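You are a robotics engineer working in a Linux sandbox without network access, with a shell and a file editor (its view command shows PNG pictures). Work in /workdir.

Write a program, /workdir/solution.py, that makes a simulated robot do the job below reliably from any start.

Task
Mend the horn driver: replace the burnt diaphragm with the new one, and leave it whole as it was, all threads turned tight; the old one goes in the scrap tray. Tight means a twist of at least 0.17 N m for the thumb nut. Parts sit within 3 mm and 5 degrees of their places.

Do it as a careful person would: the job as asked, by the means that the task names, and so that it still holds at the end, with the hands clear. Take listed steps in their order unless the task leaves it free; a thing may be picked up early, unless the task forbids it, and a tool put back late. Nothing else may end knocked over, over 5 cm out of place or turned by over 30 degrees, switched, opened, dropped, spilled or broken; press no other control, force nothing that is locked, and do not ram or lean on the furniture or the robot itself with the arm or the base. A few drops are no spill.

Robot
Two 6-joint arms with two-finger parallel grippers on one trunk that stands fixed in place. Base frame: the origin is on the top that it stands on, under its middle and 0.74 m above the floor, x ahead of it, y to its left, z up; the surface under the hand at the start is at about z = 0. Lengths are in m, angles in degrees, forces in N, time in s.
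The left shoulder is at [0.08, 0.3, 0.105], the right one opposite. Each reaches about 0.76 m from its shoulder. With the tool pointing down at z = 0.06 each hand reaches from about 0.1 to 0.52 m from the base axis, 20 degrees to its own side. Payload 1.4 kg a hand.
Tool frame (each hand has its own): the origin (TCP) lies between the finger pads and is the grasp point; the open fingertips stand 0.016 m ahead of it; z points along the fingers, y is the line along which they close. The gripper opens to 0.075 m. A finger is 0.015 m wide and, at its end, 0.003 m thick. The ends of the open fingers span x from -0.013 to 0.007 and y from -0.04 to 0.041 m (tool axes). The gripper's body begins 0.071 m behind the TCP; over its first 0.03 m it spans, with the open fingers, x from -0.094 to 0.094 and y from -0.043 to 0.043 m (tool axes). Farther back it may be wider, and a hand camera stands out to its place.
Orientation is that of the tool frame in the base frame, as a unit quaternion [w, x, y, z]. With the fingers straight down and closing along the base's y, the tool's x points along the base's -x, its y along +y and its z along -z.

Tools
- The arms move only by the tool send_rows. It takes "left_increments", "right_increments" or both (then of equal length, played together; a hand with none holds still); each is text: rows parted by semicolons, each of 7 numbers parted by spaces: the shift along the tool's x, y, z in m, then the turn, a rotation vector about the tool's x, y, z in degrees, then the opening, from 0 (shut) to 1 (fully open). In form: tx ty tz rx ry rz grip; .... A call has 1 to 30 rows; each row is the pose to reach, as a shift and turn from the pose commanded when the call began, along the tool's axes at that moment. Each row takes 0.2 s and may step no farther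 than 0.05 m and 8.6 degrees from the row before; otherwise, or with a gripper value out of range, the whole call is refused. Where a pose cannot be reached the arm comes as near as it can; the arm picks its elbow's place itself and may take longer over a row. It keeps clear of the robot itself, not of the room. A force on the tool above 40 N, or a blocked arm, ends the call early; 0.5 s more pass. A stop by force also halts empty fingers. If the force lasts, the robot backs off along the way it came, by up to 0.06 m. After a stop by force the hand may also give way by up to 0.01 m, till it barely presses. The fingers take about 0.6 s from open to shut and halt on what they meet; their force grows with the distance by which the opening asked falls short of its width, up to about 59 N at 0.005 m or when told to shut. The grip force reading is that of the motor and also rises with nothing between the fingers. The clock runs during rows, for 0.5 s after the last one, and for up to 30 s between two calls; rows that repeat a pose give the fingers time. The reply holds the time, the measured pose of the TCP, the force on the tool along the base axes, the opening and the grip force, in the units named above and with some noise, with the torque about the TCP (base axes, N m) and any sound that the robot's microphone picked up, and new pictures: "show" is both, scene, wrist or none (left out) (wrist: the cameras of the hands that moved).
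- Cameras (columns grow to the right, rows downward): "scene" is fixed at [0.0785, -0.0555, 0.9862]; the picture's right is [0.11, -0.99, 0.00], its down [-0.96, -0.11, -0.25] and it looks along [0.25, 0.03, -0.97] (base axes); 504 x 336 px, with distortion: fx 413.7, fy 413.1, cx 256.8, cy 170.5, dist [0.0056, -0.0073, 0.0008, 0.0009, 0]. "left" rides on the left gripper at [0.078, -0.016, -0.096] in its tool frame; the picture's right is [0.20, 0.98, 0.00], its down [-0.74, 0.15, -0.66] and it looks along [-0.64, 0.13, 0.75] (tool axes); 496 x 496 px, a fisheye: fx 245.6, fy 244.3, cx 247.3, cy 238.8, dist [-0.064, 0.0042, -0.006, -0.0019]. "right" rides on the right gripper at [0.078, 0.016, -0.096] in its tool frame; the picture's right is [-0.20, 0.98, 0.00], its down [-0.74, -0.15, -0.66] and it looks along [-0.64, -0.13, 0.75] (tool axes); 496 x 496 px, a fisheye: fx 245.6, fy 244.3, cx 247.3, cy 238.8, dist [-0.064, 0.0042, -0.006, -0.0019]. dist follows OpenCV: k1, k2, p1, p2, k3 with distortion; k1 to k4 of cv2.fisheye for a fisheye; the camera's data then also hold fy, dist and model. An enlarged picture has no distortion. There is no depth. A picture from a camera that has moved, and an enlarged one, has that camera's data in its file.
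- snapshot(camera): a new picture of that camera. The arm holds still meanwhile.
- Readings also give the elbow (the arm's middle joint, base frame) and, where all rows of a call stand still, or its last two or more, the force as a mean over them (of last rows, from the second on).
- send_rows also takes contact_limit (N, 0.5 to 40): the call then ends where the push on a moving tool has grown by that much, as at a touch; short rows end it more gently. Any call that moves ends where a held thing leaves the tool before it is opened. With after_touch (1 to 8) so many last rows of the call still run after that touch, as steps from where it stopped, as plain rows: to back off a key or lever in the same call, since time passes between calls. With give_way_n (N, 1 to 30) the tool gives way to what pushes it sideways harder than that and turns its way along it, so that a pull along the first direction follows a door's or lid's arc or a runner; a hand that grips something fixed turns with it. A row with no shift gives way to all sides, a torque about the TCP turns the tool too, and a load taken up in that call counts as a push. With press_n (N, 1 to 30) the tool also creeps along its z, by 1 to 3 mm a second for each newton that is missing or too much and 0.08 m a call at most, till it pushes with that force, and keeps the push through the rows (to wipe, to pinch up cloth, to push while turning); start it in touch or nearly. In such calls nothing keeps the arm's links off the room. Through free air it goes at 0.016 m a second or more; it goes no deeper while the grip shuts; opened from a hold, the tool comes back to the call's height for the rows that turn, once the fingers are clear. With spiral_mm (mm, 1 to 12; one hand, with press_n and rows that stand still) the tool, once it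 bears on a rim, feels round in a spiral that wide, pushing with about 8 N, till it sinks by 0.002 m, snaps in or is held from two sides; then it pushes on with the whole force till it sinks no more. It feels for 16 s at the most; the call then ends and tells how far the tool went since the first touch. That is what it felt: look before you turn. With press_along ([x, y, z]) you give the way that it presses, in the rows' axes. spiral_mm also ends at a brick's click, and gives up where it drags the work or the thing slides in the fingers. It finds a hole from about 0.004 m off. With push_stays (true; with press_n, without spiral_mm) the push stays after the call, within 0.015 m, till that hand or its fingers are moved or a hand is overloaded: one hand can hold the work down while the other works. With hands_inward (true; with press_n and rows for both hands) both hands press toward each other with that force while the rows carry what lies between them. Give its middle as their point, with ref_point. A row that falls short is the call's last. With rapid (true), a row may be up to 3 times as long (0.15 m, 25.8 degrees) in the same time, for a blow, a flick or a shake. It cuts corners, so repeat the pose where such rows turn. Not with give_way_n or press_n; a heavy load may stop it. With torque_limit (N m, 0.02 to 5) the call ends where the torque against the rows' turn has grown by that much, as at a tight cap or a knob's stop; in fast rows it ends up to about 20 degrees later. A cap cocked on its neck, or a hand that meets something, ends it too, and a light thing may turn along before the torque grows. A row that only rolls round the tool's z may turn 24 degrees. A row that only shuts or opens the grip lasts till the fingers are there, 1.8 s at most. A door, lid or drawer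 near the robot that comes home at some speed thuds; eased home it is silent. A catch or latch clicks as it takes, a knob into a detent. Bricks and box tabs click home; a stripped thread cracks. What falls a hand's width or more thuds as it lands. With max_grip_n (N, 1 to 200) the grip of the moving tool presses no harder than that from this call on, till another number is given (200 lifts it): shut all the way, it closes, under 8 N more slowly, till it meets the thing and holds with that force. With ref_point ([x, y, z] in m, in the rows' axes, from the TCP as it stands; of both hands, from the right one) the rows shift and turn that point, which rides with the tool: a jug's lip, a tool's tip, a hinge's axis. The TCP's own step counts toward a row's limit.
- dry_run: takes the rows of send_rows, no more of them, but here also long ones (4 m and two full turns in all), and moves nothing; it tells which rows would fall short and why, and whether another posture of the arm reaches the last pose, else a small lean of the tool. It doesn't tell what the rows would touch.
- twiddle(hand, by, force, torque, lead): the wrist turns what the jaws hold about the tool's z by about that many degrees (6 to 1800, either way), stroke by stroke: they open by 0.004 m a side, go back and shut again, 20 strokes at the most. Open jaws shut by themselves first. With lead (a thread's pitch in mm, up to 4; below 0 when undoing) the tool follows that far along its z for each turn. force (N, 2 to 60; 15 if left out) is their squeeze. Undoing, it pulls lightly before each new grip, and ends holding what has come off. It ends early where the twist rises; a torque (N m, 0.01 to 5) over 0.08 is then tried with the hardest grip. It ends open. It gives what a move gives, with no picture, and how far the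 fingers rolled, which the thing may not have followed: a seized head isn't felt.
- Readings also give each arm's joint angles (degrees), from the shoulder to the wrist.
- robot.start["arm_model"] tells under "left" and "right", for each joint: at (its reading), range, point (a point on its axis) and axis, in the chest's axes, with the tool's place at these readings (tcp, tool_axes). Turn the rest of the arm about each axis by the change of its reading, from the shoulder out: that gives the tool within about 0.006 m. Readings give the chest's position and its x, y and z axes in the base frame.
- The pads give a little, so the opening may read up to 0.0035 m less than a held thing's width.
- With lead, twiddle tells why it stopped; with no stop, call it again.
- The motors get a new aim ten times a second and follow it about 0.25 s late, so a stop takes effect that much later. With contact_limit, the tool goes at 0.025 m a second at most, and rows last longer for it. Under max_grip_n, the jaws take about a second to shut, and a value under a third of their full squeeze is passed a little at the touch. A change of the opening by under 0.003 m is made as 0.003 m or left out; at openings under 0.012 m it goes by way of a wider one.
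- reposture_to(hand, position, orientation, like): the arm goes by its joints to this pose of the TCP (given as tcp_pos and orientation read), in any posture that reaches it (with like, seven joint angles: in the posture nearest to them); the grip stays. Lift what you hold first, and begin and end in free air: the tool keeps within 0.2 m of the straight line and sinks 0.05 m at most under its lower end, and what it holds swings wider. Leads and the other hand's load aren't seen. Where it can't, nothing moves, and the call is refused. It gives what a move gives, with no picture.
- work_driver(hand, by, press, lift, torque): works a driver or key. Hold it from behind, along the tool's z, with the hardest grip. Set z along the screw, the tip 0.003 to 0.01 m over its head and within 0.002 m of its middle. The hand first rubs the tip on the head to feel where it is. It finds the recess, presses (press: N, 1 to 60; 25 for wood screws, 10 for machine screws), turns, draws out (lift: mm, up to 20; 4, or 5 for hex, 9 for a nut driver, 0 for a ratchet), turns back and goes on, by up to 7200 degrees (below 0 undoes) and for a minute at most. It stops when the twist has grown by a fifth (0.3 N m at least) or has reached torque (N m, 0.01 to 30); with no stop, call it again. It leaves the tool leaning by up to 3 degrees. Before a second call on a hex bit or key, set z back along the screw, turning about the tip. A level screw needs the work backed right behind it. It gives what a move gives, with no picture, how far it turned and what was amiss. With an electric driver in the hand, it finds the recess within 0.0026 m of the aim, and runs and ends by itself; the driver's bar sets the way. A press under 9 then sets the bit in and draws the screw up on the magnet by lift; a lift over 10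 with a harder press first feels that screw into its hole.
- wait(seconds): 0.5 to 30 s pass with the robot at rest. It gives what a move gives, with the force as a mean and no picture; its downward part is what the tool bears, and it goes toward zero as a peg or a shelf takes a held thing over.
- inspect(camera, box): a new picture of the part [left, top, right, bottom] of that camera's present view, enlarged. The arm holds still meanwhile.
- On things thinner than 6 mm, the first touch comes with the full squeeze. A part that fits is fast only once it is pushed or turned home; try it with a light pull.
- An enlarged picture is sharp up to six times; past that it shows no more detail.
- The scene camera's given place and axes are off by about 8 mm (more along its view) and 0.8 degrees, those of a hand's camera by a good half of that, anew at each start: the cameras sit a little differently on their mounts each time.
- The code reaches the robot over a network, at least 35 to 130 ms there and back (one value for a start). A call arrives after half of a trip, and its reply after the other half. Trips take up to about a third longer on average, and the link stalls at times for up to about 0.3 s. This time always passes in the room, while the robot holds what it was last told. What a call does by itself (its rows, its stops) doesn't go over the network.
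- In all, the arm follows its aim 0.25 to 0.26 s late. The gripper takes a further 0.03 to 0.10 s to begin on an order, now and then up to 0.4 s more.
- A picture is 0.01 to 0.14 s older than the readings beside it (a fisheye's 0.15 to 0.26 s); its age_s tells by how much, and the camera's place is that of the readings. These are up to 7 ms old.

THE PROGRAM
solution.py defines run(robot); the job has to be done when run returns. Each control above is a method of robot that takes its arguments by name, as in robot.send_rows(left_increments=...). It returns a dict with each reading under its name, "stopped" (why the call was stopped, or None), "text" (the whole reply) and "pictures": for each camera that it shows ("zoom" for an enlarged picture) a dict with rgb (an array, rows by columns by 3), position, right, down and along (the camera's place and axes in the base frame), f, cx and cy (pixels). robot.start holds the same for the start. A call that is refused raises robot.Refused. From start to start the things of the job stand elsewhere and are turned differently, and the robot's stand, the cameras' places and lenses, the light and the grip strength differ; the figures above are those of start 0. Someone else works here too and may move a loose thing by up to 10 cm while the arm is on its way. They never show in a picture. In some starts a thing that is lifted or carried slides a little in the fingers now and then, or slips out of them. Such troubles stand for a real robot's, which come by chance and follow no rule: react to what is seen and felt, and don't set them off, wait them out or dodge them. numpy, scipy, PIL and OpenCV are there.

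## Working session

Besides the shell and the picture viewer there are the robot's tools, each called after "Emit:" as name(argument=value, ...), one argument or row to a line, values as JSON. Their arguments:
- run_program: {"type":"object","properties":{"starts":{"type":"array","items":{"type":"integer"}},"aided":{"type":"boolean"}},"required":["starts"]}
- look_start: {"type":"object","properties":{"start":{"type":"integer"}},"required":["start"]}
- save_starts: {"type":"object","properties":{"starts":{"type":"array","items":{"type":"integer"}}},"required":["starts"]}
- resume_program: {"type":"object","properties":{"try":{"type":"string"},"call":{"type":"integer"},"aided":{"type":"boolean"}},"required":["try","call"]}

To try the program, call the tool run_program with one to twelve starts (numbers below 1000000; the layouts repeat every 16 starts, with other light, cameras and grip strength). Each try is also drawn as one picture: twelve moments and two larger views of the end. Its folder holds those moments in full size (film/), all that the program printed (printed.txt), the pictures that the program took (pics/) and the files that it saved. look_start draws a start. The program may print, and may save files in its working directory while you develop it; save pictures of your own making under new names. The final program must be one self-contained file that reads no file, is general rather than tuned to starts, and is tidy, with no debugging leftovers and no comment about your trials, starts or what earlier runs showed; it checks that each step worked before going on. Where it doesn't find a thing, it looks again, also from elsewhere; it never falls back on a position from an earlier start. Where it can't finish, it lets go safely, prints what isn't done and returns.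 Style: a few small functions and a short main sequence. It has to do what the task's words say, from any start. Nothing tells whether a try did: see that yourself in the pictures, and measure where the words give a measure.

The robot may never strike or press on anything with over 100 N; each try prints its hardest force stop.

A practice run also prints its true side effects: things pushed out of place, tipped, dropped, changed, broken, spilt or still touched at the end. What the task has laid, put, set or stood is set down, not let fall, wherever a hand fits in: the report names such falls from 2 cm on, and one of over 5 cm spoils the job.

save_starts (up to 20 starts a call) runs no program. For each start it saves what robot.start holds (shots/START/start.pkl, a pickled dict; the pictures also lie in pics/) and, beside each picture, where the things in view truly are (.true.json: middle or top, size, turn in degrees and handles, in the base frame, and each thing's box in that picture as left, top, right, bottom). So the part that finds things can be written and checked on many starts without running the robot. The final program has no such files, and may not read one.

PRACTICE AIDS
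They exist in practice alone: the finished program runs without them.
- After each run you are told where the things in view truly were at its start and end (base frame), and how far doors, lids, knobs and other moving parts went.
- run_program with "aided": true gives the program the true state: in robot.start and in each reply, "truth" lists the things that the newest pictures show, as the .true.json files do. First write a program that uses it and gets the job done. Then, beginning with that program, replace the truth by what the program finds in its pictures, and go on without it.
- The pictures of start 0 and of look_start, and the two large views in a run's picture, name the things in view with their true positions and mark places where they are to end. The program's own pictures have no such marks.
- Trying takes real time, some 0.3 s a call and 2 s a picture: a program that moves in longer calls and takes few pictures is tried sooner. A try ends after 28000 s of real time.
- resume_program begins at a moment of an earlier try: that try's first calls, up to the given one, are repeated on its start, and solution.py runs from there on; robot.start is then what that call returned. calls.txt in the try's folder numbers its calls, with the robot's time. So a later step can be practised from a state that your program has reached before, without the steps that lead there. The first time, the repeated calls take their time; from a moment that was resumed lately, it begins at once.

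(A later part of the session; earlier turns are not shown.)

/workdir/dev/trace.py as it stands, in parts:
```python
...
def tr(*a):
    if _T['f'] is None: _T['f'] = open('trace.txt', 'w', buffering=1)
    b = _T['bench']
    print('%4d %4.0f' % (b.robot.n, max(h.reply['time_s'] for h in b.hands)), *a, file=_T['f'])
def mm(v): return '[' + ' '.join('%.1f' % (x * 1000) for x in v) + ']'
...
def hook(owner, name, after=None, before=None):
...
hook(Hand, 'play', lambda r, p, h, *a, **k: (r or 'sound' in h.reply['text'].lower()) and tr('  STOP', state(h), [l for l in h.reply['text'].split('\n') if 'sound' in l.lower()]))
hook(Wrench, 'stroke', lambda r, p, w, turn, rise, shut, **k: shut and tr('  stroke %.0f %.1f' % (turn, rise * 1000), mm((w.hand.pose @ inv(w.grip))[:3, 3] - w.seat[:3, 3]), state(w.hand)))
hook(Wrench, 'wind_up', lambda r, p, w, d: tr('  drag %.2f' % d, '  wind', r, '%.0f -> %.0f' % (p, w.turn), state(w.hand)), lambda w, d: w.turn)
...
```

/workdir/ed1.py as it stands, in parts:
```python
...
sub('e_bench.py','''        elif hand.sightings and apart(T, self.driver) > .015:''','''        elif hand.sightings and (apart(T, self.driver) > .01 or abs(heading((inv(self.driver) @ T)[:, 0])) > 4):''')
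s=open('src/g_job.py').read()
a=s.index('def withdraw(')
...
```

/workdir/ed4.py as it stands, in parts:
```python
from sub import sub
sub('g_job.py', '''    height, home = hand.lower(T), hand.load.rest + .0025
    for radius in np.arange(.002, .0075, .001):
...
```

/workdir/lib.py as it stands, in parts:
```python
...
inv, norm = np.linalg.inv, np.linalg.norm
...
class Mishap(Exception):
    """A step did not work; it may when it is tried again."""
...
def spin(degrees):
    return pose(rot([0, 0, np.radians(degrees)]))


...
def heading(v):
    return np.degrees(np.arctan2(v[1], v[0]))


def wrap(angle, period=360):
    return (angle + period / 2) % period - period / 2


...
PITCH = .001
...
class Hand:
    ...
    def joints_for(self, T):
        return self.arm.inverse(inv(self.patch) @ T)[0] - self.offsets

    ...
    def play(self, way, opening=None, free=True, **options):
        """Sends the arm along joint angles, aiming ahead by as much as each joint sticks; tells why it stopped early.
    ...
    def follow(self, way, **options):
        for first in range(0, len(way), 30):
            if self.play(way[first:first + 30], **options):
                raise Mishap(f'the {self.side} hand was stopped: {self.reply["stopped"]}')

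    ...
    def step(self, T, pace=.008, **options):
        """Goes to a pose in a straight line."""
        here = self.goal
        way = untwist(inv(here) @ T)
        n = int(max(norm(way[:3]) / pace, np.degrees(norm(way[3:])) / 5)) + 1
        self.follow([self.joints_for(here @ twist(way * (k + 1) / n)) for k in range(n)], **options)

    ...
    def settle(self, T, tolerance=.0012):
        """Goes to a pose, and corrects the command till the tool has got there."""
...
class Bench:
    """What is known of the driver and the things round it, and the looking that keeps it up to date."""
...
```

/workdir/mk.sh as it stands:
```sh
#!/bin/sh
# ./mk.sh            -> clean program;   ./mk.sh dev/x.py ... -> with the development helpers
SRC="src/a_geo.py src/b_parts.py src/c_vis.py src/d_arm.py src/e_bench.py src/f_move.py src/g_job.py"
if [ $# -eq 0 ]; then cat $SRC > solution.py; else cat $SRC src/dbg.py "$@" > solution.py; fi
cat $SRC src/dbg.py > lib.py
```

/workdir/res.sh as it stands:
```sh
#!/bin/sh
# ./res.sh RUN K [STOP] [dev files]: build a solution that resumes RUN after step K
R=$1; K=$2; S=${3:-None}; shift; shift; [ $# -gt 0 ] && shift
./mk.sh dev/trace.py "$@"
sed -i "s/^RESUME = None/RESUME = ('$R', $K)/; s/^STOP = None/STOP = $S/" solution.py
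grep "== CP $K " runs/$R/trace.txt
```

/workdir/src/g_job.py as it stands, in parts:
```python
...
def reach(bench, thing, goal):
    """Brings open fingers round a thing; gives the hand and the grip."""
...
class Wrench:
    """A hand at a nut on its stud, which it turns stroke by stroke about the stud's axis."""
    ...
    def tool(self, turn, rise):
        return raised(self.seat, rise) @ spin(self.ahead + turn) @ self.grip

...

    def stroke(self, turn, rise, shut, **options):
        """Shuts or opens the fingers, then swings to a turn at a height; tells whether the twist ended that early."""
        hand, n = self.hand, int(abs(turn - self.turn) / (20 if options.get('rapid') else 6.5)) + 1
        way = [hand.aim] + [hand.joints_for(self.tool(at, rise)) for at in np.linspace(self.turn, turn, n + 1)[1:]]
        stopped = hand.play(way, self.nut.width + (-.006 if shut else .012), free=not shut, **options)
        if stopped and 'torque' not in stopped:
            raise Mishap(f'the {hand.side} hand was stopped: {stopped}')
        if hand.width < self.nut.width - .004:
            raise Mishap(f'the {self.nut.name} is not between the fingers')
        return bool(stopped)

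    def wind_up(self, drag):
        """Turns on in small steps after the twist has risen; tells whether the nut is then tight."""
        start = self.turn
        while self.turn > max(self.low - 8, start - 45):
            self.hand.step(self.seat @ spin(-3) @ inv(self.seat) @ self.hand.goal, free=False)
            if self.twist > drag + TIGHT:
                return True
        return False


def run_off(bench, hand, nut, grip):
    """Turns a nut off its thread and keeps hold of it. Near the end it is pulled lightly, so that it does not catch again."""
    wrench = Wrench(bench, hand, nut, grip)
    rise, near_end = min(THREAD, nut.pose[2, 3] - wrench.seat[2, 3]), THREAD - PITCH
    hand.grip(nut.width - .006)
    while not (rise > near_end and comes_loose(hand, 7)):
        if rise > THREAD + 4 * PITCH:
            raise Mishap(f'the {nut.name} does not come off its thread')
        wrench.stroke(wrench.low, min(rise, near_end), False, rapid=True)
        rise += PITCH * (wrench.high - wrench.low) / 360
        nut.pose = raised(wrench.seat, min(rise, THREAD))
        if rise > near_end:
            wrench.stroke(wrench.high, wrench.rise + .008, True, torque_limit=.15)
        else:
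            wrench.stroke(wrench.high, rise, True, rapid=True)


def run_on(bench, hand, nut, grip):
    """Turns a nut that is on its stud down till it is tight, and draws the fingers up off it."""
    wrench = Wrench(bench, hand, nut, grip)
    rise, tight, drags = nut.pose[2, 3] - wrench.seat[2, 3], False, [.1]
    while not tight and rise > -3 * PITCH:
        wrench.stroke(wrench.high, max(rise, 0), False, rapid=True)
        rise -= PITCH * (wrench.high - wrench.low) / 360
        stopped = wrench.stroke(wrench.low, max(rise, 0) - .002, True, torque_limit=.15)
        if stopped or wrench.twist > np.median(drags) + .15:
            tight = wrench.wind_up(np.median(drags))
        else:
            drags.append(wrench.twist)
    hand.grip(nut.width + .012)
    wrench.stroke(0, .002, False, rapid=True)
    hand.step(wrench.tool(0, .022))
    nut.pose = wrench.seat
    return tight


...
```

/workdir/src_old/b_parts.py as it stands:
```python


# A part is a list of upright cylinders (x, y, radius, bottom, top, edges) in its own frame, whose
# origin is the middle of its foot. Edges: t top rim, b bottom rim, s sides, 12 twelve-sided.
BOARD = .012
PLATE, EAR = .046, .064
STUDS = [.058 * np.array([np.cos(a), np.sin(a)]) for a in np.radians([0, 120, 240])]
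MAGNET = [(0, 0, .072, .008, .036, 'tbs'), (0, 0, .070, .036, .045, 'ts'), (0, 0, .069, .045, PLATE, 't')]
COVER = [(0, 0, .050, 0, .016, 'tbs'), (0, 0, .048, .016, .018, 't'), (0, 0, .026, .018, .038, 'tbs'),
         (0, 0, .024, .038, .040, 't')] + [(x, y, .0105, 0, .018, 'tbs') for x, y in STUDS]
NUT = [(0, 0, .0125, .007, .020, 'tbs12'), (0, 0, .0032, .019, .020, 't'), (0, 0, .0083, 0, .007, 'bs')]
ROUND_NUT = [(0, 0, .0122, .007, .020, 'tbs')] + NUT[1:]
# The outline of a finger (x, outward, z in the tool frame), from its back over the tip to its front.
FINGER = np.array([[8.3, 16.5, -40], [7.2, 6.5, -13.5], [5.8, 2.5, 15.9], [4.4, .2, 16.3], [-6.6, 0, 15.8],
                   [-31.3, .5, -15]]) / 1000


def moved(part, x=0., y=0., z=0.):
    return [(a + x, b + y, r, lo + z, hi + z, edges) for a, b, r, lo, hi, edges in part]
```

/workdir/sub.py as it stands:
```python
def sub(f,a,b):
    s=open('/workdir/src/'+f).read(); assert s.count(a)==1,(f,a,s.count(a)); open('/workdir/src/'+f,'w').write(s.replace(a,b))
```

```bash
cd /workdir; awk '$1>=581 && $1<=775' runs/048_start23/trace.txt | grep -v "lost f.*None\| cal " | cut -c1-165 | head -120
```

```text
 581  714   STOP r [230.2 -83.6 81.2] F[-1.1 -0.3  0.2] Tz0.04 w17.7 stopped in row 5 (right hand): the held thing left the tool; the commanded pose is now the measu
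 581  714  MISHAP the right hand was stopped: stopped in row 5 (right hand): the held thing left the tool; the commanded pose is now the measured one
 585  719  RECOVERED l [279.2 301.7 165.6] F[-0.7  0.2 -1. ] Tz0.04 w35.6  r [230.0 -83.4 81.5] F[-0.7  0.  -0.3] Tz0.00 w17.7 
 588  725   grip 75 r [277.9 -101.1 160.3] F[0.4 0.8 0.8] Tz0.00 w74.6 
 592  726   fit thumb nut 1 lost f66 0.72 d[-10.2 -3.8 10.9] [243.8 -71.8 22.9] t90.7 y121.8
 592  726   note thumb nut 1 on the bench [243.8 -71.8 22.9] t90.7 y121.8
 592  726  plan thumb nut 1 l turn -86 lean 97 [243.8 -71.8 22.9] t90.7 y121.8
 595  739   grip 42 l [253.9 -68.5 131.8] F[0.  1.2 0.4] Tz-0.01 w41.6 
 598  742   fit thumb nut 1 on the bench f68 0.75 d[-3.4 1.2 3.9] [240.4 -70.6 26.8] t90.7 y121.1
 598  742   note thumb nut 1 on the bench [240.4 -70.6 26.8] t90.7 y121.1
 604  748   grip 18 l [251.0 -64.5 38.8] F[-1.  -0.1  2. ] Tz-0.02 w22.6 
 606  749   pull True 38.8: 41.4/-2 43.7/-1
 609  751   fit thumb nut 1 in the hand f69 0.86 d[-0.8 -0.9 -1.6] [241.4 -69.9 44.0] t90.4 y120.3
 609  751   held [-14.3 0.4 10.9] [56.91  0.02] l [252.6 -63.3 56.4] F[ 0.   1.4 -1.3] Tz-0.03 w22.6 
 614  763  set_down [330.0 172.0 19.5] t60.7 y-65.4
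 617  766   fit thumb nut 1 in the hand f70 0.90 d[0.1 0.5 -0.6] [327.7 172.2 48.7] t60.6 y-65.7
 617  766   held [-14.5 0.5 11.1] [56.91  0.06] l [326.9 167.1 66.2] F[-0.8  0.1  0.3] Tz0.00 w22.6 
 623  772   lower -3.5 from [-0.6 0.5 8.1] to [2.0 -1.5 -3.5] l [331.0 165.4 33.5] F[-0.6  2.4  4. ] Tz-0.01 w22.6 
 625  774   grip 36 l [331.5 163.9 34.0] F[-0.3  0.2 -0.8] Tz0.03 w36.4 
 625  774   note thumb nut 1 on the bench [332.1 170.2 15.9] t59.7 y-65.3
 628  777   fit thumb nut 1 on the bench f71 0.68 d[-0.8 -1.0 -0.2] [331.3 169.2 15.7] t59.5 y-68.3
 628  777   note thumb nut 1 on the bench [331.3 169.2 15.7] t59.5 y-68.3
 628  777  plan thumb nut 1 l turn 102 lean 47 [331.3 169.2 15.7] t59.5 y-68.3
 631  782   grip 42 l [328.7 155.4 129.7] F[ 0.4  0.3 -0.7] Tz-0.01 w42.4 
 634  786   fit thumb nut 1 on the bench f72 0.63 d[0.3 3.3 1.4] [331.6 172.5 17.1] t60.2 y-66.1
 634  786   note thumb nut 1 on the bench [331.6 172.5 17.1] t60.2 y-66.1
 637  789   grip 18 l [328.1 160.3 32.8] F[-1.   0.6  0.7] Tz0.00 w22.6 
 639  790   pull True 32.8: 34.9/-1 38.0/-2
 642  793   fit thumb nut 1 in the hand f73 0.85 d[-0.2 -0.3 1.6] [329.4 174.4 37.0] t60.1 y-65.1
 642  793   held [-9.1 0.3 18.2] [41.82  0.52] l [326.5 161.7 52.6] F[-0.8  0.3 -1.7] Tz0.01 w22.6 
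 646  799  set_down [330.0 172.0 13.5] t10.9 y-82.3
 649  802   fit thumb nut 1 in the hand f74 0.79 d[0.1 -0.0 0.2] [330.0 171.2 44.5] t10.1 y-82.4
 649  802   held [-8.7 0.3 17.9] [41.45  0.25] l [331.4 174.5 64.1] F[-0.3  0.4  0.3] Tz0.02 w22.6 
 654  807   lower -2.0 from [-0.5 -1.1 10.2] to [0.3 0.2 -2.0] l [331.6 175.2 31.1] F[-0.1  1.7  4.7] Tz0.01 w22.6 
 656  809   grip 36 l [331.1 175.4 31.4] F[-0.1  0.3 -1.1] Tz0.02 w35.6 
 656  809   note thumb nut 1 on the bench [330.3 171.9 11.5] t10.1 y-81.7
 659  811   fit thumb nut 1 on the bench f75 0.88 d[-1.8 1.7 -0.9] [328.5 173.6 10.6] t4.2 y-82.2
 659  811   note thumb nut 1 on the bench [328.5 173.6 10.6] t0.0 y-82.2
 659  811  plan thumb nut 1 l turn 0 lean 20 [328.5 173.6 10.6] t0.0 y-82.2
 662  820   grip 42 l [324.5 174.7 129.6] F[ 0.4 -0.1  0.6] Tz0.01 w41.6 
 665  823   fit thumb nut 1 on the bench f76 0.59 d[3.3 1.0 -0.2] [331.7 174.5 10.4] t0.2 y-81.1
 665  823   note thumb nut 1 on the bench [331.7 174.5 10.4] t0.0 y-81.1
 668  827   grip 18 l [327.9 176.4 30.0] F[0.1 0.4 1.4] Tz0.04 w23.4 
 670  828   pull True 30.0: 32.3/-1 36.3/-1
 673  830   fit thumb nut 1 in the hand f77 0.77 d[1.7 -0.1 1.2] [331.7 173.8 29.5] t0.9 y-84.5
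 673  830   held [2.3 0.5 20.6] [-20.2   -0.58] l [327.2 175.6 49.7] F[-0.8  0.1 -1.2] Tz-0.02 w23.4 
 677  837   sight l f78 0.64 [2.2 2.5 -0.5] [0.35 0.11 0.08]
 678  837   fit thumb nut 1 in the hand f79 0.83 d[0.0 0.0 -0.0] [421.1 -14.5 114.4] t0.5 y-99.3
 678  837   held [2.3 0.6 20.7] [-20.3   -0.61] l [417.1 -11.2 134.5] F[-1.9  1.2 -1.8] Tz0.00 w23.4 
 686  844   sight l f80 0.69 [0.3 1.5 0.1] [ 0.    0.13 -0.1 ]
 687  844   fit thumb nut 1 in the hand f81 0.87 d[-0.1 0.1 0.1] [419.4 -17.0 92.3] t0.0 y-101.6
 687  844   held [2.4 0.6 20.5] [-20.23  -0.68] l [415.6 -13.8 112.3] F[-0.1 -0.3 -1.8] Tz0.00 w23.4 
 692  849   lower 11.8 from [-0.3 -0.5 17.5] to [-0.2 -0.6 11.8] l [415.2 -16.3 107.8] F[1.  0.1 3.7] Tz0.01 w23.4 
 693  853   wiggle 2.0 [0.8 -1.7 2.8]
 694  856   wiggle 3.0 [0.4 -1.8 2.9]
 695  859   wiggle 4.0 [1.1 0.5 -3.2]
 697  861   lower 6.0 from [1.1 0.5 6.1] to [0.7 0.9 6.0] l [416.1 -14.8 102.0] F[ 2.7 -1.6  3.1] Tz0.01 w23.1 
 699  868   stroke -45 3.9 [-0.2 -0.3 6.2] l [418.5 -14.3 102.2] F[-3.   1.5 -0.5] Tz0.01 w22.6 
 701  873   stroke -45 3.7 [-1.6 0.1 5.5] l [417.1 -13.8 101.5] F[ 1.2 -0.6  3.2] Tz0.01 w22.6 
 703  880   stroke -45 3.4 [-0.9 -1.3 4.9] l [417.8 -15.2 100.9] F[-4.5  2.3 -0.4] Tz0.01 w22.6 
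 705  886   stroke -45 3.1 [-0.5 -0.8 5.6] l [418.1 -14.8 101.5] F[-2.8  3.4 -0.4] Tz0.03 w22.6 
 707  892   stroke -45 2.9 [-0.6 -0.1 6.1] l [418.1 -14.0 102.0] F[-2.6  2.6  0.3] Tz0.05 w22.6 
 709  898   stroke -45 2.6 [-0.3 -1.2 5.7] l [418.3 -15.0 101.7] F[-1.6  1.4  2.6] Tz0.06 w22.6 
 711  903   STOP l [414.9 -16.2 93.6] F[-0.2 -0.6  0. ] Tz0.00 w22.4 stopped in row 9 (left hand): the torque grew by the amount asked; the commanded pose is now the
 711  903   stroke -45 2.4 [0.1 1.0 -2.4] l [414.9 -16.2 93.6] F[-0.2 -0.6  0. ] Tz0.00 w22.4 stopped in row 9 (left hand): the torque grew by the amount asked; the 
 713  904   drag 0.03   wind True 14 -> 8 l [415.0 -15.9 93.6] F[-0.6 -1.3 -0.5] Tz0.43 w22.4 
 714  906   grip 36 l [417.7 -14.2 93.7] F[ 0.5 -1.  -1.7] Tz0.04 w36.4 
 718  909   sight l f82 0.64 [0.9 0.4 -0.0] [-0.22  0.14 -0.33]
 719  909   fit thumb nut 1 on the driver f83 0.84 d[1.2 0.1 4.2] [420.5 -18.8 80.2] t0.5 y7.8
 719  909   note thumb nut 1 on the driver [419.3 -19.0 80.2] t0.0 y-0.3
 719  909  MISHAP the thumb nut 1 is not down on its seat
 723  914  RECOVERED l [415.5 -14.9 118.3] F[-1.2  1.4 -0.5] Tz0.00 w36.4  r [277.2 -299.3 159.7] F[0.6 0.1 1.2] Tz0.00 w74.6 
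 723  914  plan thumb nut 1 r turn 0 lean 8 [419.3 -19.0 80.2] t0.0 y-0.3
 727  926   grip 42 r [418.9 -17.6 141.5] F[-1.9 -1.5 -1.1] Tz0.00 w41.6 
 730  928   sight r f84 0.71 [0.5 -0.2 -0.0] [-0.61  0.11  0.25]
 731  928   fit thumb nut 1 on the driver f85 0.80 d[1.0 0.1 -0.1] [420.3 -18.9 80.1] t1.2 y7.9
 731  928   note thumb nut 1 on the driver [419.3 -19.0 80.1] t0.0 y-0.3
 736  933   grip 18 r [418.0 -21.1 100.6] F[ 1.  -0.5 -0.6] Tz0.02 w23.9 
 738  938   stroke 90 4.6 [0.8 -0.5 4.3] r [421.0 -20.6 102.2] F[5.  4.  1.7] Tz-0.05 w23.9 
 740  944   stroke 90 5.1 [0.4 -0.3 6.2] r [420.5 -20.5 104.1] F[4.6 3.9 1.8] Tz0.00 w23.9 
 742  954   stroke 90 11.9 [0.3 -0.4 5.8] r [420.6 -20.4 103.7] F[4.6 4.7 0.1] Tz-0.03 w23.9 
 746  957   pull False 103.7: 102.9/-3 103.0/-6 103.3/-8 103.1/2
 748  967   stroke 90 14.3 [1.0 -1.4 12.7] r [421.1 -21.3 110.6] F[2.5 2.  0.5] Tz-0.03 w23.9 
 749  968   pull True 110.6: 115.3/-1
 752  970   fit thumb nut 1 in the hand f86 0.81 d[-0.4 0.4 -0.6] [429.9 -18.3 112.5] t2.5 y97.8
 752  970   held [1.3 -0.0 22.4] [-8.43 -0.  ] r [430.2 -19.9 134.9] F[-1.3  0.5 -0.1] Tz0.02 w23.9 
 755  976   sight r f87 0.70 [0.0 -0.2 0.3] [-0.07 -0.    0.03]
 756  976   fit thumb nut 1 in the hand f88 0.86 d[0.1 -0.0 -0.0] [419.9 -20.7 109.3] t0.4 y7.8
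 756  976   held [1.2 -0.1 22.4] [-8.35  0.11] r [418.2 -21.7 131.6] F[-1.9 -1.5 -1.6] Tz-0.01 w23.9 
 762  981   sight r f89 0.64 [-0.3 0.4 -0.9] [ 0.21  0.2  -0.07]
 763  981   fit thumb nut 1 in the hand f90 0.77 d[-0.0 -0.0 0.0] [419.1 -18.2 91.6] t0.5 y8.1
 763  981   held [1.2 -0.1 22.4] [-8.33  0.17] r [417.4 -19.3 114.0] F[ 0.5 -0.3 -1.5] Tz-0.01 w23.9 
 770  988   lower 5.3 from [-0.3 0.6 15.2] to [1.0 0.2 5.3] r [418.7 -20.0 103.6] F[3.4 2.3 3.5] Tz0.00 w23.9 
 772  996   stroke -90 3.7 [-0.6 -0.8 4.8] r [417.3 -18.0 103.2] F[3.8 3.1 0.7] Tz0.07 w23.9 
 774 1006   stroke -90 3.2 [-0.4 -1.5 4.5] r [417.4 -18.6 102.8] F[ 0.6  1.3 -0.5] Tz0.03 w23.9 
```

```bash
cd /workdir; awk '$1>=590 && $1<=680' runs/048_start32/trace.txt | grep -v "lost f.*None\| cal " | cut -c1-165 | head -70
```

```text
 592  718   sight l f67 0.69 [0.0 -0.1 0.2] [-0.03  0.08  0.04]
 593  718   fit thumb nut 1 in the hand f68 0.73 d[0.0 -0.1 0.3] [344.9 -5.2 92.7] t1.1 y49.8
 593  718   held [2.3 0.1 21.7] [-1.26  0.11] l [345.8 -6.3 114.5] F[-1.7  2.3 -2.5] Tz0.01 w22.2 
 597  723   lower 13.6 from [-0.3 0.1 16.7] to [-4.3 4.7 13.6] l [341.8 -1.6 111.3] F[ 1.9 -2.2  3. ] Tz-0.03 w22.2 
 600  725   sight l f69 0.67 [-0.1 -0.3 -0.3] [-0.06 -0.08  0.  ]
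 601  725   fit thumb nut 1 in the hand f70 0.77 d[0.0 -0.0 0.0] [344.9 -5.6 92.8] t1.2 y49.3
 601  725   held [2.2 0.1 21.7] [-1.11  0.11] l [345.6 -6.7 114.5] F[-0.4  0.9 -1.7] Tz0.04 w22.2 
 610  733   lower 9.4 from [-2.4 1.4 13.2] to [-0.4 -0.4 9.4] l [345.7 -6.7 107.1] F[-1.1  2.2 -0.7] Tz-0.02 w22.2 
 611  736   wiggle 2.0 [-0.7 -0.3 1.2]
 613  738   lower 7.3 from [-0.7 -0.3 8.1] to [-0.4 -0.4 7.3] l [345.8 -6.8 105.0] F[ 1.9 -1.4 -0.8] Tz-0.02 w22.2 
 615  752   stroke -90 3.7 [1.9 1.7 11.3] l [345.5 -4.3 109.0] F[ 2.3 -2.6  1.5] Tz0.06 w22.7 
 617  767   stroke -90 3.2 [-1.8 -3.1 7.0] l [341.8 -8.7 104.7] F[ 0.2 -2.3  1.6] Tz0.03 w22.2 
 619  772   STOP l [356.7 5.3 102.7] F[-0.2 -0.2  0.4] Tz0.00 w16.3 stopped in row 3 (left hand): the held thing left the tool; the commanded pose is now the measure
 619  772  MISHAP the left hand was stopped: stopped in row 3 (left hand): the held thing left the tool; the commanded pose is now the measured one
 623  776  RECOVERED l [356.7 5.3 102.7] F[-0.1  0.7 -0.2] Tz-0.02 w16.3  r [278.8 -298.5 159.6] F[-1.5 -0.3 -0.7] Tz-0.01 w74.6 
 623  776  plan thumb nut 1 l turn 0 lean 4 [345.0 -4.9 82.2] t0.0 y3.2
 626  782   grip 42 l [343.9 -5.9 144.1] F[ 0.7 -1.1  0.5] Tz0.01 w42.2 
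 629  784   sight l f71 0.66 [-1.9 1.2 -0.5] [ 0.16  0.46 -0.02]
 630  784   fit thumb nut 1 on the driver f72 0.89 d[-0.6 -0.2 0.2] [344.4 -5.1 82.4] t0.7 y-18.6
 630  784   note thumb nut 1 on the driver [345.0 -4.9 82.4] t0.0 y3.2
 636  791   grip 18 l [344.1 -4.4 106.7] F[-1.2  1.8  0.7] Tz0.03 w24.0 
 643  796   pull False 106.7: 106.9/-2 107.1/-5 107.7/-4 107.8/-6 108.1/-7 108.2/-8 107.2/2
 645  810   stroke 90 13.3 [-5.2 0.3 5.9] l [339.9 -5.3 103.9] F[ 0.6 -2.2  0.2] Tz-0.03 w24.0 
 653  817   pull False 103.9: 103.5/0 103.2/-2 103.6/-4 104.2/-5 104.3/-6 104.7/-7 105.1/-9 104.3/-0
 655  828   stroke 90 13.9 [-0.1 -0.9 12.6] l [344.5 -6.4 110.6] F[ 1.1 -1.7  1.1] Tz0.00 w24.0 
 656  829   pull True 110.6: 117.8/-0
 659  832   fit thumb nut 1 in the hand f73 0.78 d[1.3 1.4 2.6] [345.3 -4.7 116.0] t1.1 y100.2
 659  832   held [-1.1 0.4 19.8] [-3.39 -1.03] l [343.8 -6.6 135.6] F[-1.   0.9 -1.9] Tz0.06 w24.0 
 662  837   sight l f74 0.68 [-0.7 0.2 -0.9] [0.04 0.07 0.  ]
 663  837   fit thumb nut 1 in the hand f75 0.61 d[-0.0 0.0 0.0] [346.6 -9.8 109.8] t1.2 y10.7
 663  837   held [-1.0 0.4 19.7] [-3.44 -1.08] l [344.9 -7.9 129.4] F[ 0.4 -0.7  0.1] Tz0.02 w24.0 
 671  844   sight l f76 0.65 [0.7 0.2 0.1] [-0.    0.1  -0.07]
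 672  844   fit thumb nut 1 in the hand f77 0.67 d[-0.1 0.1 0.1] [345.5 -4.9 90.5] t0.3 y10.9
 672  844   held [-0.9 0.4 19.6] [-3.44 -1.12] l [344.1 -3.4 110.1] F[ 0.9 -0.1  0. ] Tz0.01 w24.0 
 676  848   lower 6.6 from [0.5 0.0 14.5] to [-0.7 0.1 6.6] l [342.8 -3.3 102.1] F[ 0.5 -2.   4. ] Tz0.03 w24.2 
 678  858   stroke -90 3.7 [-2.6 -1.9 6.7] l [344.0 -5.1 102.2] F[ 1.5 -1.3  2.2] Tz0.08 w24.0 
 680  869   stroke -90 3.2 [-2.0 -1.2 6.2] l [344.6 -4.5 101.7] F[ 1.5 -1.8  2.9] Tz0.05 w24.0 
```

```bash
cd /workdir; cat > ed5.py <<'E'
from sub import sub
import re
s=open('src/g_job.py').read()
a=s.index("    def stroke(self, turn, rise, shut, **options):")
b=s.index("    def wind_up(self, drag):")
s=s[:a]+'''    def way(self, turn, rise, pace):
        """A row for the fingers to open or shut, then rows of at most pace degrees to a turn at a height."""
        turns = np.linspace(self.turn, turn, int(abs(turn - self.turn) / pace) + 2)[1:]
        return [self.hand.aim] + [self.hand.joints_for(self.tool(at, rise)) for at in turns]

    def swing(self, turn, rise):
        """Takes open fingers round the nut for a new stroke."""
        self.hand.follow(self.way(turn, rise, 20), opening=self.nut.width + .012, rapid=True)
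        self.hand.settle(self.tool(turn, rise), .002)

    def stroke(self, turn, rise, **options):
        """Grips the nut and turns it; tells whether the twist ended that early."""
        way = self.way(turn, rise, 20 if options.get('rapid') else 6.5)
        stopped = self.hand.play(way, self.nut.width - .006, free=False, **options)
        if stopped and 'torque' not in stopped:
            raise Mishap(f'the {self.hand.side} hand was stopped: {stopped}')
        if self.hand.width < self.nut.width - .004:
            raise Mishap(f'the {self.nut.name} is not between the fingers')
        return bool(stopped)

'''+s[b:]
open('src/g_job.py','w').write(s)
sub('g_job.py',"wrench.stroke(wrench.low, min(rise, near_end), False, rapid=True)","wrench.swing(wrench.low, min(rise, near_end))")
sub('g_job.py',"wrench.rise + .008, True, torque_limit=.15)","wrench.rise + .008, torque_limit=.15)")
sub('g_job.py',"wrench.stroke(wrench.high, rise, True, rapid=True)","wrench.stroke(wrench.high, rise, rapid=True)")
sub('g_job.py',"wrench.stroke(wrench.high, max(rise, 0), False, rapid=True)","wrench.swing(wrench.high, max(rise, 0))")
sub('g_job.py',"max(rise, 0) - .002, True, torque_limit=.15)","max(rise, 0) - .002, torque_limit=.15)")
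sub('g_job.py',"tight = wrench.wind_up(np.median(drags))","tight = wrench.wind_up(np.median(drags)) and rise < PITCH / 2")
sub('g_job.py',"wrench.stroke(0, .002, False, rapid=True)","wrench.swing(0, .002)")
sub('g_job.py','"""Turns a nut that is on its stud down till it is tight, and draws the fingers up off it."""','"""Turns a nut that is on its stud down the whole thread till it is tight, and draws the fingers up off it."""')
t=open('dev/trace.py').read()
t=t.replace("hook(Wrench, 'stroke', lambda r, p, w, turn, rise, shut, **k: shut and tr(","hook(Wrench, 'stroke', lambda r, p, w, turn, rise, **k: tr(")
t+='''_OFF = []
hook(Hand, 'settle', None, lambda h, T, *a: _OFF.append((h.robot.n, (inv(T) @ h.pose)[:3, 3])))
hook(Wrench, 'swing', lambda r, p, w, turn, rise: tr('  swing %.0f' % turn, mm(_OFF[-1][1]), 'n%d' % (w.hand.robot.n - _OFF[-1][0]), mm((inv(w.tool(turn, rise)) @ w.hand.pose)[:3, 3])))
'''
open('dev/trace.py','w').write(t)
E
python3 ed5.py; sed -n '/^class Wrench/,/^# ----.*the job/p' src/g_job.py
cat > dev/x_tight.py <<'E'


def run(robot):
    bench = Bench(robot)
    nut = bench.nuts[NUTK]
    hand, grip = reach(bench, nut, None)
    w = Wrench(bench, hand, nut, grip)
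    w.swing(-45, 0)
    hand.grip(nut.width - .006)
    out = []
    for k in range(30):
        hand.step(w.seat @ spin(1.5) @ inv(w.seat) @ hand.goal, free=False)
        out.append('%.1f/%.2f' % (wrap(heading((inv(w.tool(0, 0) @ inv(grip)) @ hand.pose @ inv(grip))[:, 0])), w.twist))
    print(*out)
NUTK = 2
E
./res.sh 048_start27 11 None dev/x_tight.py; grep "== CP 1 " runs/048_start27/trace.txt; grep -A3 "wind" runs/048_start27/trace.txt | grep wind
```

```text
class Wrench:
    """A hand at a nut on its stud, which it turns stroke by stroke about the stud's axis."""

    def __init__(self, bench, hand, nut, grip):
        self.hand, self.nut, self.grip, self.seat = hand, nut, grip, bench.driver @ nut.seat
        self.ahead = hand.arm.bearing(self.seat) - heading(-(self.seat @ grip)[:, 0])
        self.low, self.high = (sign * next((a for a in range(90, 20, -5) if self.can(sign * a)), 20) for sign in (-1, 1))

    def tool(self, turn, rise):
        return raised(self.seat, rise) @ spin(self.ahead + turn) @ self.grip

    def can(self, turn):
        return min(self.hand.margin(self.tool(turn, rise)) for rise in (0, self.nut.entry + .004)) > 2

    @property
    def turn(self):
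        return wrap(heading((inv(self.tool(0, 0) @ inv(self.grip)) @ self.hand.goal @ inv(self.grip))[:, 0]))

    @property
    def rise(self):
        return (self.hand.pose @ inv(self.grip))[2, 3] - self.seat[2, 3]

    @property
    def twist(self):
        return self.hand.reading('wrist_torque')[2]

    def way(self, turn, rise, pace):
        """A row for the fingers to open or shut, then rows of at most pace degrees to a turn at a height."""
        turns = np.linspace(self.turn, turn, int(abs(turn - self.turn) / pace) + 2)[1:]
        return [self.hand.aim] + [self.hand.joints_for(self.tool(at, rise)) for at in turns]

    def swing(self, turn, rise):
        """Takes open fingers round the nut for a new stroke."""
        self.hand.follow(self.way(turn, rise, 20), opening=self.nut.width + .012, rapid=True)
        self.hand.settle(self.tool(turn, rise), .002)

    def stroke(self, turn, rise, **options):
        """Grips the nut and turns it; tells whether the twist ended that early."""
        way = self.way(turn, rise, 20 if options.get('rapid') else 6.5)
        stopped = self.hand.play(way, self.nut.width - .006, free=False, **options)
        if stopped and 'torque' not in stopped:
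            raise Mishap(f'the {self.hand.side} hand was stopped: {stopped}')
        if self.hand.width < self.nut.width - .004:
            raise Mishap(f'the {self.nut.name} is not between the fingers')
        return bool(stopped)

    def wind_up(self, drag):
        """Turns on in small steps after the twist has risen; tells whether the nut is then tight."""
        start = self.turn
        while self.turn > max(self.low - 8, start - 45):
            self.hand.step(self.seat @ spin(-3) @ inv(self.seat) @ self.hand.goal, free=False)
            if self.twist > drag + TIGHT:
                return True
        return False


def run_off(bench, hand, nut, grip):
    """Turns a nut off its thread and keeps hold of it. Near the end it is pulled lightly, so that it does not catch again."""
    wrench = Wrench(bench, hand, nut, grip)
    rise, near_end = min(THREAD, nut.pose[2, 3] - wrench.seat[2, 3]), THREAD - PITCH
    hand.grip(nut.width - .006)
    while not (rise > near_end and comes_loose(hand, 7)):
        if rise > THREAD + 4 * PITCH:
            raise Mishap(f'the {nut.name} does not come off its thread')
        wrench.swing(wrench.low, min(rise, near_end))
        rise += PITCH * (wrench.high - wrench.low) / 360
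        nut.pose = raised(wrench.seat, min(rise, THREAD))
        if rise > near_end:
            wrench.stroke(wrench.high, wrench.rise + .008, torque_limit=.15)
        else:
            wrench.stroke(wrench.high, rise, rapid=True)


def run_on(bench, hand, nut, grip):
    """Turns a nut that is on its stud down the whole thread till it is tight, and draws the fingers up off it."""
    wrench = Wrench(bench, hand, nut, grip)
    rise, tight, drags = nut.pose[2, 3] - wrench.seat[2, 3], False, [.1]
    while not tight and rise > -3 * PITCH:
        wrench.swing(wrench.high, max(rise, 0))
        rise -= PITCH * (wrench.high - wrench.low) / 360
        stopped = wrench.stroke(wrench.low, max(rise, 0) - .002, torque_limit=.15)
        if stopped or wrench.twist > np.median(drags) + .15:
            tight = wrench.wind_up(np.median(drags)) and rise < PITCH / 2
        else:
            drags.append(wrench.twist)
    hand.grip(nut.width + .012)
    wrench.swing(0, .002)
    hand.step(wrench.tool(0, .022))
    nut.pose = wrench.seat
    return tight


# ---------------------------------------------------------------- the job
 721 1139 == CP 11 call 721
  42   49 == CP 1 call 42
 500  796   drag 0.03   wind False -90 -> -99 r [390.5 -77.4 97.4] F[0.6 0.2 0.2] Tz0.25 w22.4 
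 507  804   drag 0.03   wind True 84 -> 69 r [390.8 -75.7 97.6] F[2.1 0.8 0.8] Tz0.42 w22.4 
 604  974   drag 0.04   wind True 83 -> 65 r [310.2 -15.0 95.7] F[ 1.  -0.1 -0.3] Tz0.48 w22.4 
 715 1134   drag 0.05   wind True -78 -> -93 r [300.3 -119.4 94.6] F[ 1.2 -0.7  0.8] Tz0.44 w22.1 
```

Emit:
resume_program(
  try="048_start27",
  call=721,
)

```text
start 27: the program ran to its end; ended at 1174 s after 43 calls; force stops 0; side effects: hd nut2 is still touched; picture: runs/049_start27/film.png
truly, at the start (base frame, m): horn driver magnet middle [0.339, -0.067, 0.05], turned -97.0 degrees; new diaphragm middle [0.236, 0.085, 0.023], turned 119.0 degrees; back cover middle [0.349, -0.069, 0.078], turned -97.0 degrees; thumb nut middle [0.397, -0.075, 0.086], turned -97.0 degrees; thumb nut middle [0.317, -0.014, 0.086], turned -97.0 degrees; thumb nut middle [0.304, -0.114, 0.086], turned -97.0 degrees; scrap top [0.38, -0.245, 0.016], turned -90.0 degrees; scrap tray middle [0.38, -0.245, 0.025], turned -90.0 degrees; orange band t-shirt middle [0.444, 0.395, 0.04], its own corners (two of the hem, then the upper outer ends) [[0.446, 0.325, 0.001], [0.412, 0.404, 0.002], [0.541, 0.406, 0.001], [0.374, 0.337, 0.001]], the middle of its top edge [0.501, 0.468, 0.009], 16% lying open; yellow patch lead middle [0.441, -0.395, 0.003]; yellow patch plug middle [0.307, -0.381, 0.007], turned -101.0 degrees; yellow patch plug middle [0.307, -0.409, 0.007], turned -167.0 degrees; green patch plug middle [0.307, -0.446, 0.007], turned -127.0 degrees; green patch lead middle [0.441, -0.46, 0.003]; green patch plug middle [0.307, -0.474, 0.007], turned -100.0 degrees; driver board middle [0.32, -0.01, 0.006], turned -90.0 degrees
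truly, at the end (base frame, m): horn driver magnet middle [0.338, -0.068, 0.05], turned -98.0 degrees; new diaphragm middle [0.338, -0.069, 0.069], turned 92.0 degrees; back cover middle [0.347, -0.07, 0.078], turned -98.0 degrees; thumb nut middle [0.396, -0.076, 0.086], turned 174.0 degrees; thumb nut middle [0.316, -0.015, 0.086], turned -40.0 degrees; thumb nut middle [0.303, -0.114, 0.086], turned 13.0 degrees; burnt diaphragm middle [0.385, -0.249, 0.027], turned -129.0 degrees; scrap top [0.379, -0.246, 0.016], turned -90.0 degrees; driver board middle [0.32, -0.01, 0.006], turned -90.0 degrees; scrap tray middle [0.379, -0.246, 0.025], turned -90.0 degrees; orange band t-shirt middle [0.444, 0.395, 0.04], its own corners (two of the hem, then the upper outer ends) [[0.446, 0.325, 0.001], [0.412, 0.404, 0.002], [0.541, 0.406, 0.001], [0.374, 0.337, 0.001]], the middle of its top edge [0.501, 0.468, 0.009], 16% lying open; red patch lead middle [0.1, 0.445, 0.003]; yellow patch plug middle [0.307, -0.381, 0.007], turned -101.0 degrees; yellow patch plug middle [0.307, -0.409, 0.007], turned -167.0 degrees; yellow patch lead middle [0.441, -0.395, 0.003]; green patch plug middle [0.307, -0.446, 0.007], turned -127.0 degrees
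-44.6/-0.04 -43.8/-0.19 -42.6/-0.19 -41.7/-0.32 -39.7/-0.27 -38.4/-0.34 -36.9/-0.27 -35.2/-0.27 -33.4/-0.27 -31.7/-0.17 -30.5/-0.20 -28.6/-0.15 -26.6/-0.15 -24.9/-0.16 -23.5/-0.11 -21.7/-0.06 -19.9/-0.03 -18.4/-0.08 -17.0/-0.03 -15.7/0.01 -13.9/-0.03 -12.5/-0.06 -10.9/-0.03 -9.5/-0.04 -8.0/0.01 -6.5/-0.07 -5.1/-0.04 -3.3/-0.05 -1.8/0.00 -0.3/-0.05
```

```bash
cd /workdir; ./res.sh 048_start27 1 None dev/x_tight.py
```

```text
  42   49 == CP 1 call 42
```

Emit:
resume_program(
  try="048_start27",
  call=42,
)

```text
start 27: the program ran to its end; ended at 83 s after 40 calls; force stops 0; side effects: hd nut2 is still touched; picture: runs/050_start27/film.png
truly, at the start (base frame, m): horn driver magnet middle [0.339, -0.067, 0.05], turned -97.0 degrees; new diaphragm middle [0.236, 0.085, 0.023], turned 119.0 degrees; back cover middle [0.349, -0.069, 0.078], turned -97.0 degrees; thumb nut middle [0.397, -0.075, 0.086], turned -97.0 degrees; thumb nut middle [0.317, -0.014, 0.086], turned -97.0 degrees; thumb nut middle [0.304, -0.114, 0.086], turned -97.0 degrees; scrap top [0.38, -0.245, 0.016], turned -90.0 degrees; scrap tray middle [0.38, -0.245, 0.025], turned -90.0 degrees; orange band t-shirt middle [0.444, 0.395, 0.04], its own corners (two of the hem, then the upper outer ends) [[0.446, 0.325, 0.001], [0.412, 0.404, 0.002], [0.541, 0.406, 0.001], [0.374, 0.337, 0.001]], the middle of its top edge [0.501, 0.468, 0.009], 16% lying open; yellow patch lead middle [0.441, -0.395, 0.003]; yellow patch plug middle [0.307, -0.381, 0.007], turned -101.0 degrees; yellow patch plug middle [0.307, -0.409, 0.007], turned -167.0 degrees; green patch plug middle [0.307, -0.446, 0.007], turned -127.0 degrees; green patch lead middle [0.441, -0.46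, 0.003]; green patch plug middle [0.307, -0.474, 0.007], turned -100.0 degrees; driver board middle [0.32, -0.01, 0.006], turned -90.0 degrees
truly, at the end (base frame, m): horn driver magnet middle [0.339, -0.067, 0.05], turned -97.0 degrees; new diaphragm middle [0.236, 0.085, 0.023], turned 119.0 degrees; back cover middle [0.349, -0.069, 0.078], turned -97.0 degrees; thumb nut middle [0.397, -0.075, 0.086], turned -97.0 degrees; thumb nut middle [0.317, -0.014, 0.086], turned -97.0 degrees; thumb nut middle [0.304, -0.114, 0.086], turned -53.0 degrees; scrap top [0.38, -0.245, 0.016], turned -90.0 degrees; driver board middle [0.32, -0.01, 0.006], turned -90.0 degrees; scrap tray middle [0.38, -0.245, 0.025], turned -90.0 degrees; orange band t-shirt middle [0.444, 0.395, 0.04], its own corners (two of the hem, then the upper outer ends) [[0.446, 0.325, 0.001], [0.412, 0.404, 0.002], [0.541, 0.406, 0.001], [0.374, 0.337, 0.001]], the middle of its top edge [0.501, 0.468, 0.009], 16% lying open; red patch lead middle [0.1, 0.445, 0.003]; yellow patch plug middle [0.307, -0.381, 0.007], turned -101.0 degrees; yellow patch plug middle [0.307, -0.409, 0.007], turned -167.0 degrees; yellow patch lead middle [0.441, -0.395, 0.003]; green patch plug middle [0.307, -0.446, 0.007], turned -127.0 degrees; horn driver leaflet middle [0.657, -0.043, 0.133], turned -95.0 degrees
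-44.8/-0.10 -43.4/-0.16 -41.9/-0.11 -40.3/-0.10 -38.8/-0.13 -36.9/-0.05 -35.2/-0.07 -33.6/-0.07 -32.1/-0.06 -30.8/-0.04 -29.2/-0.02 -27.4/-0.06 -26.2/-0.04 -24.5/-0.04 -23.3/-0.07 -21.8/-0.02 -19.9/-0.05 -18.5/-0.03 -17.0/-0.01 -15.9/-0.02 -13.9/-0.04 -12.8/-0.04 -11.2/-0.04 -9.4/-0.08 -8.2/-0.04 -6.5/-0.09 -5.2/-0.06 -3.5/-0.05 -1.9/-0.07 -0.7/-0.07
```

```bash
cd /workdir; ./mk.sh dev/trace.py; grep -c "def swing" solution.py
```

```text
1
```

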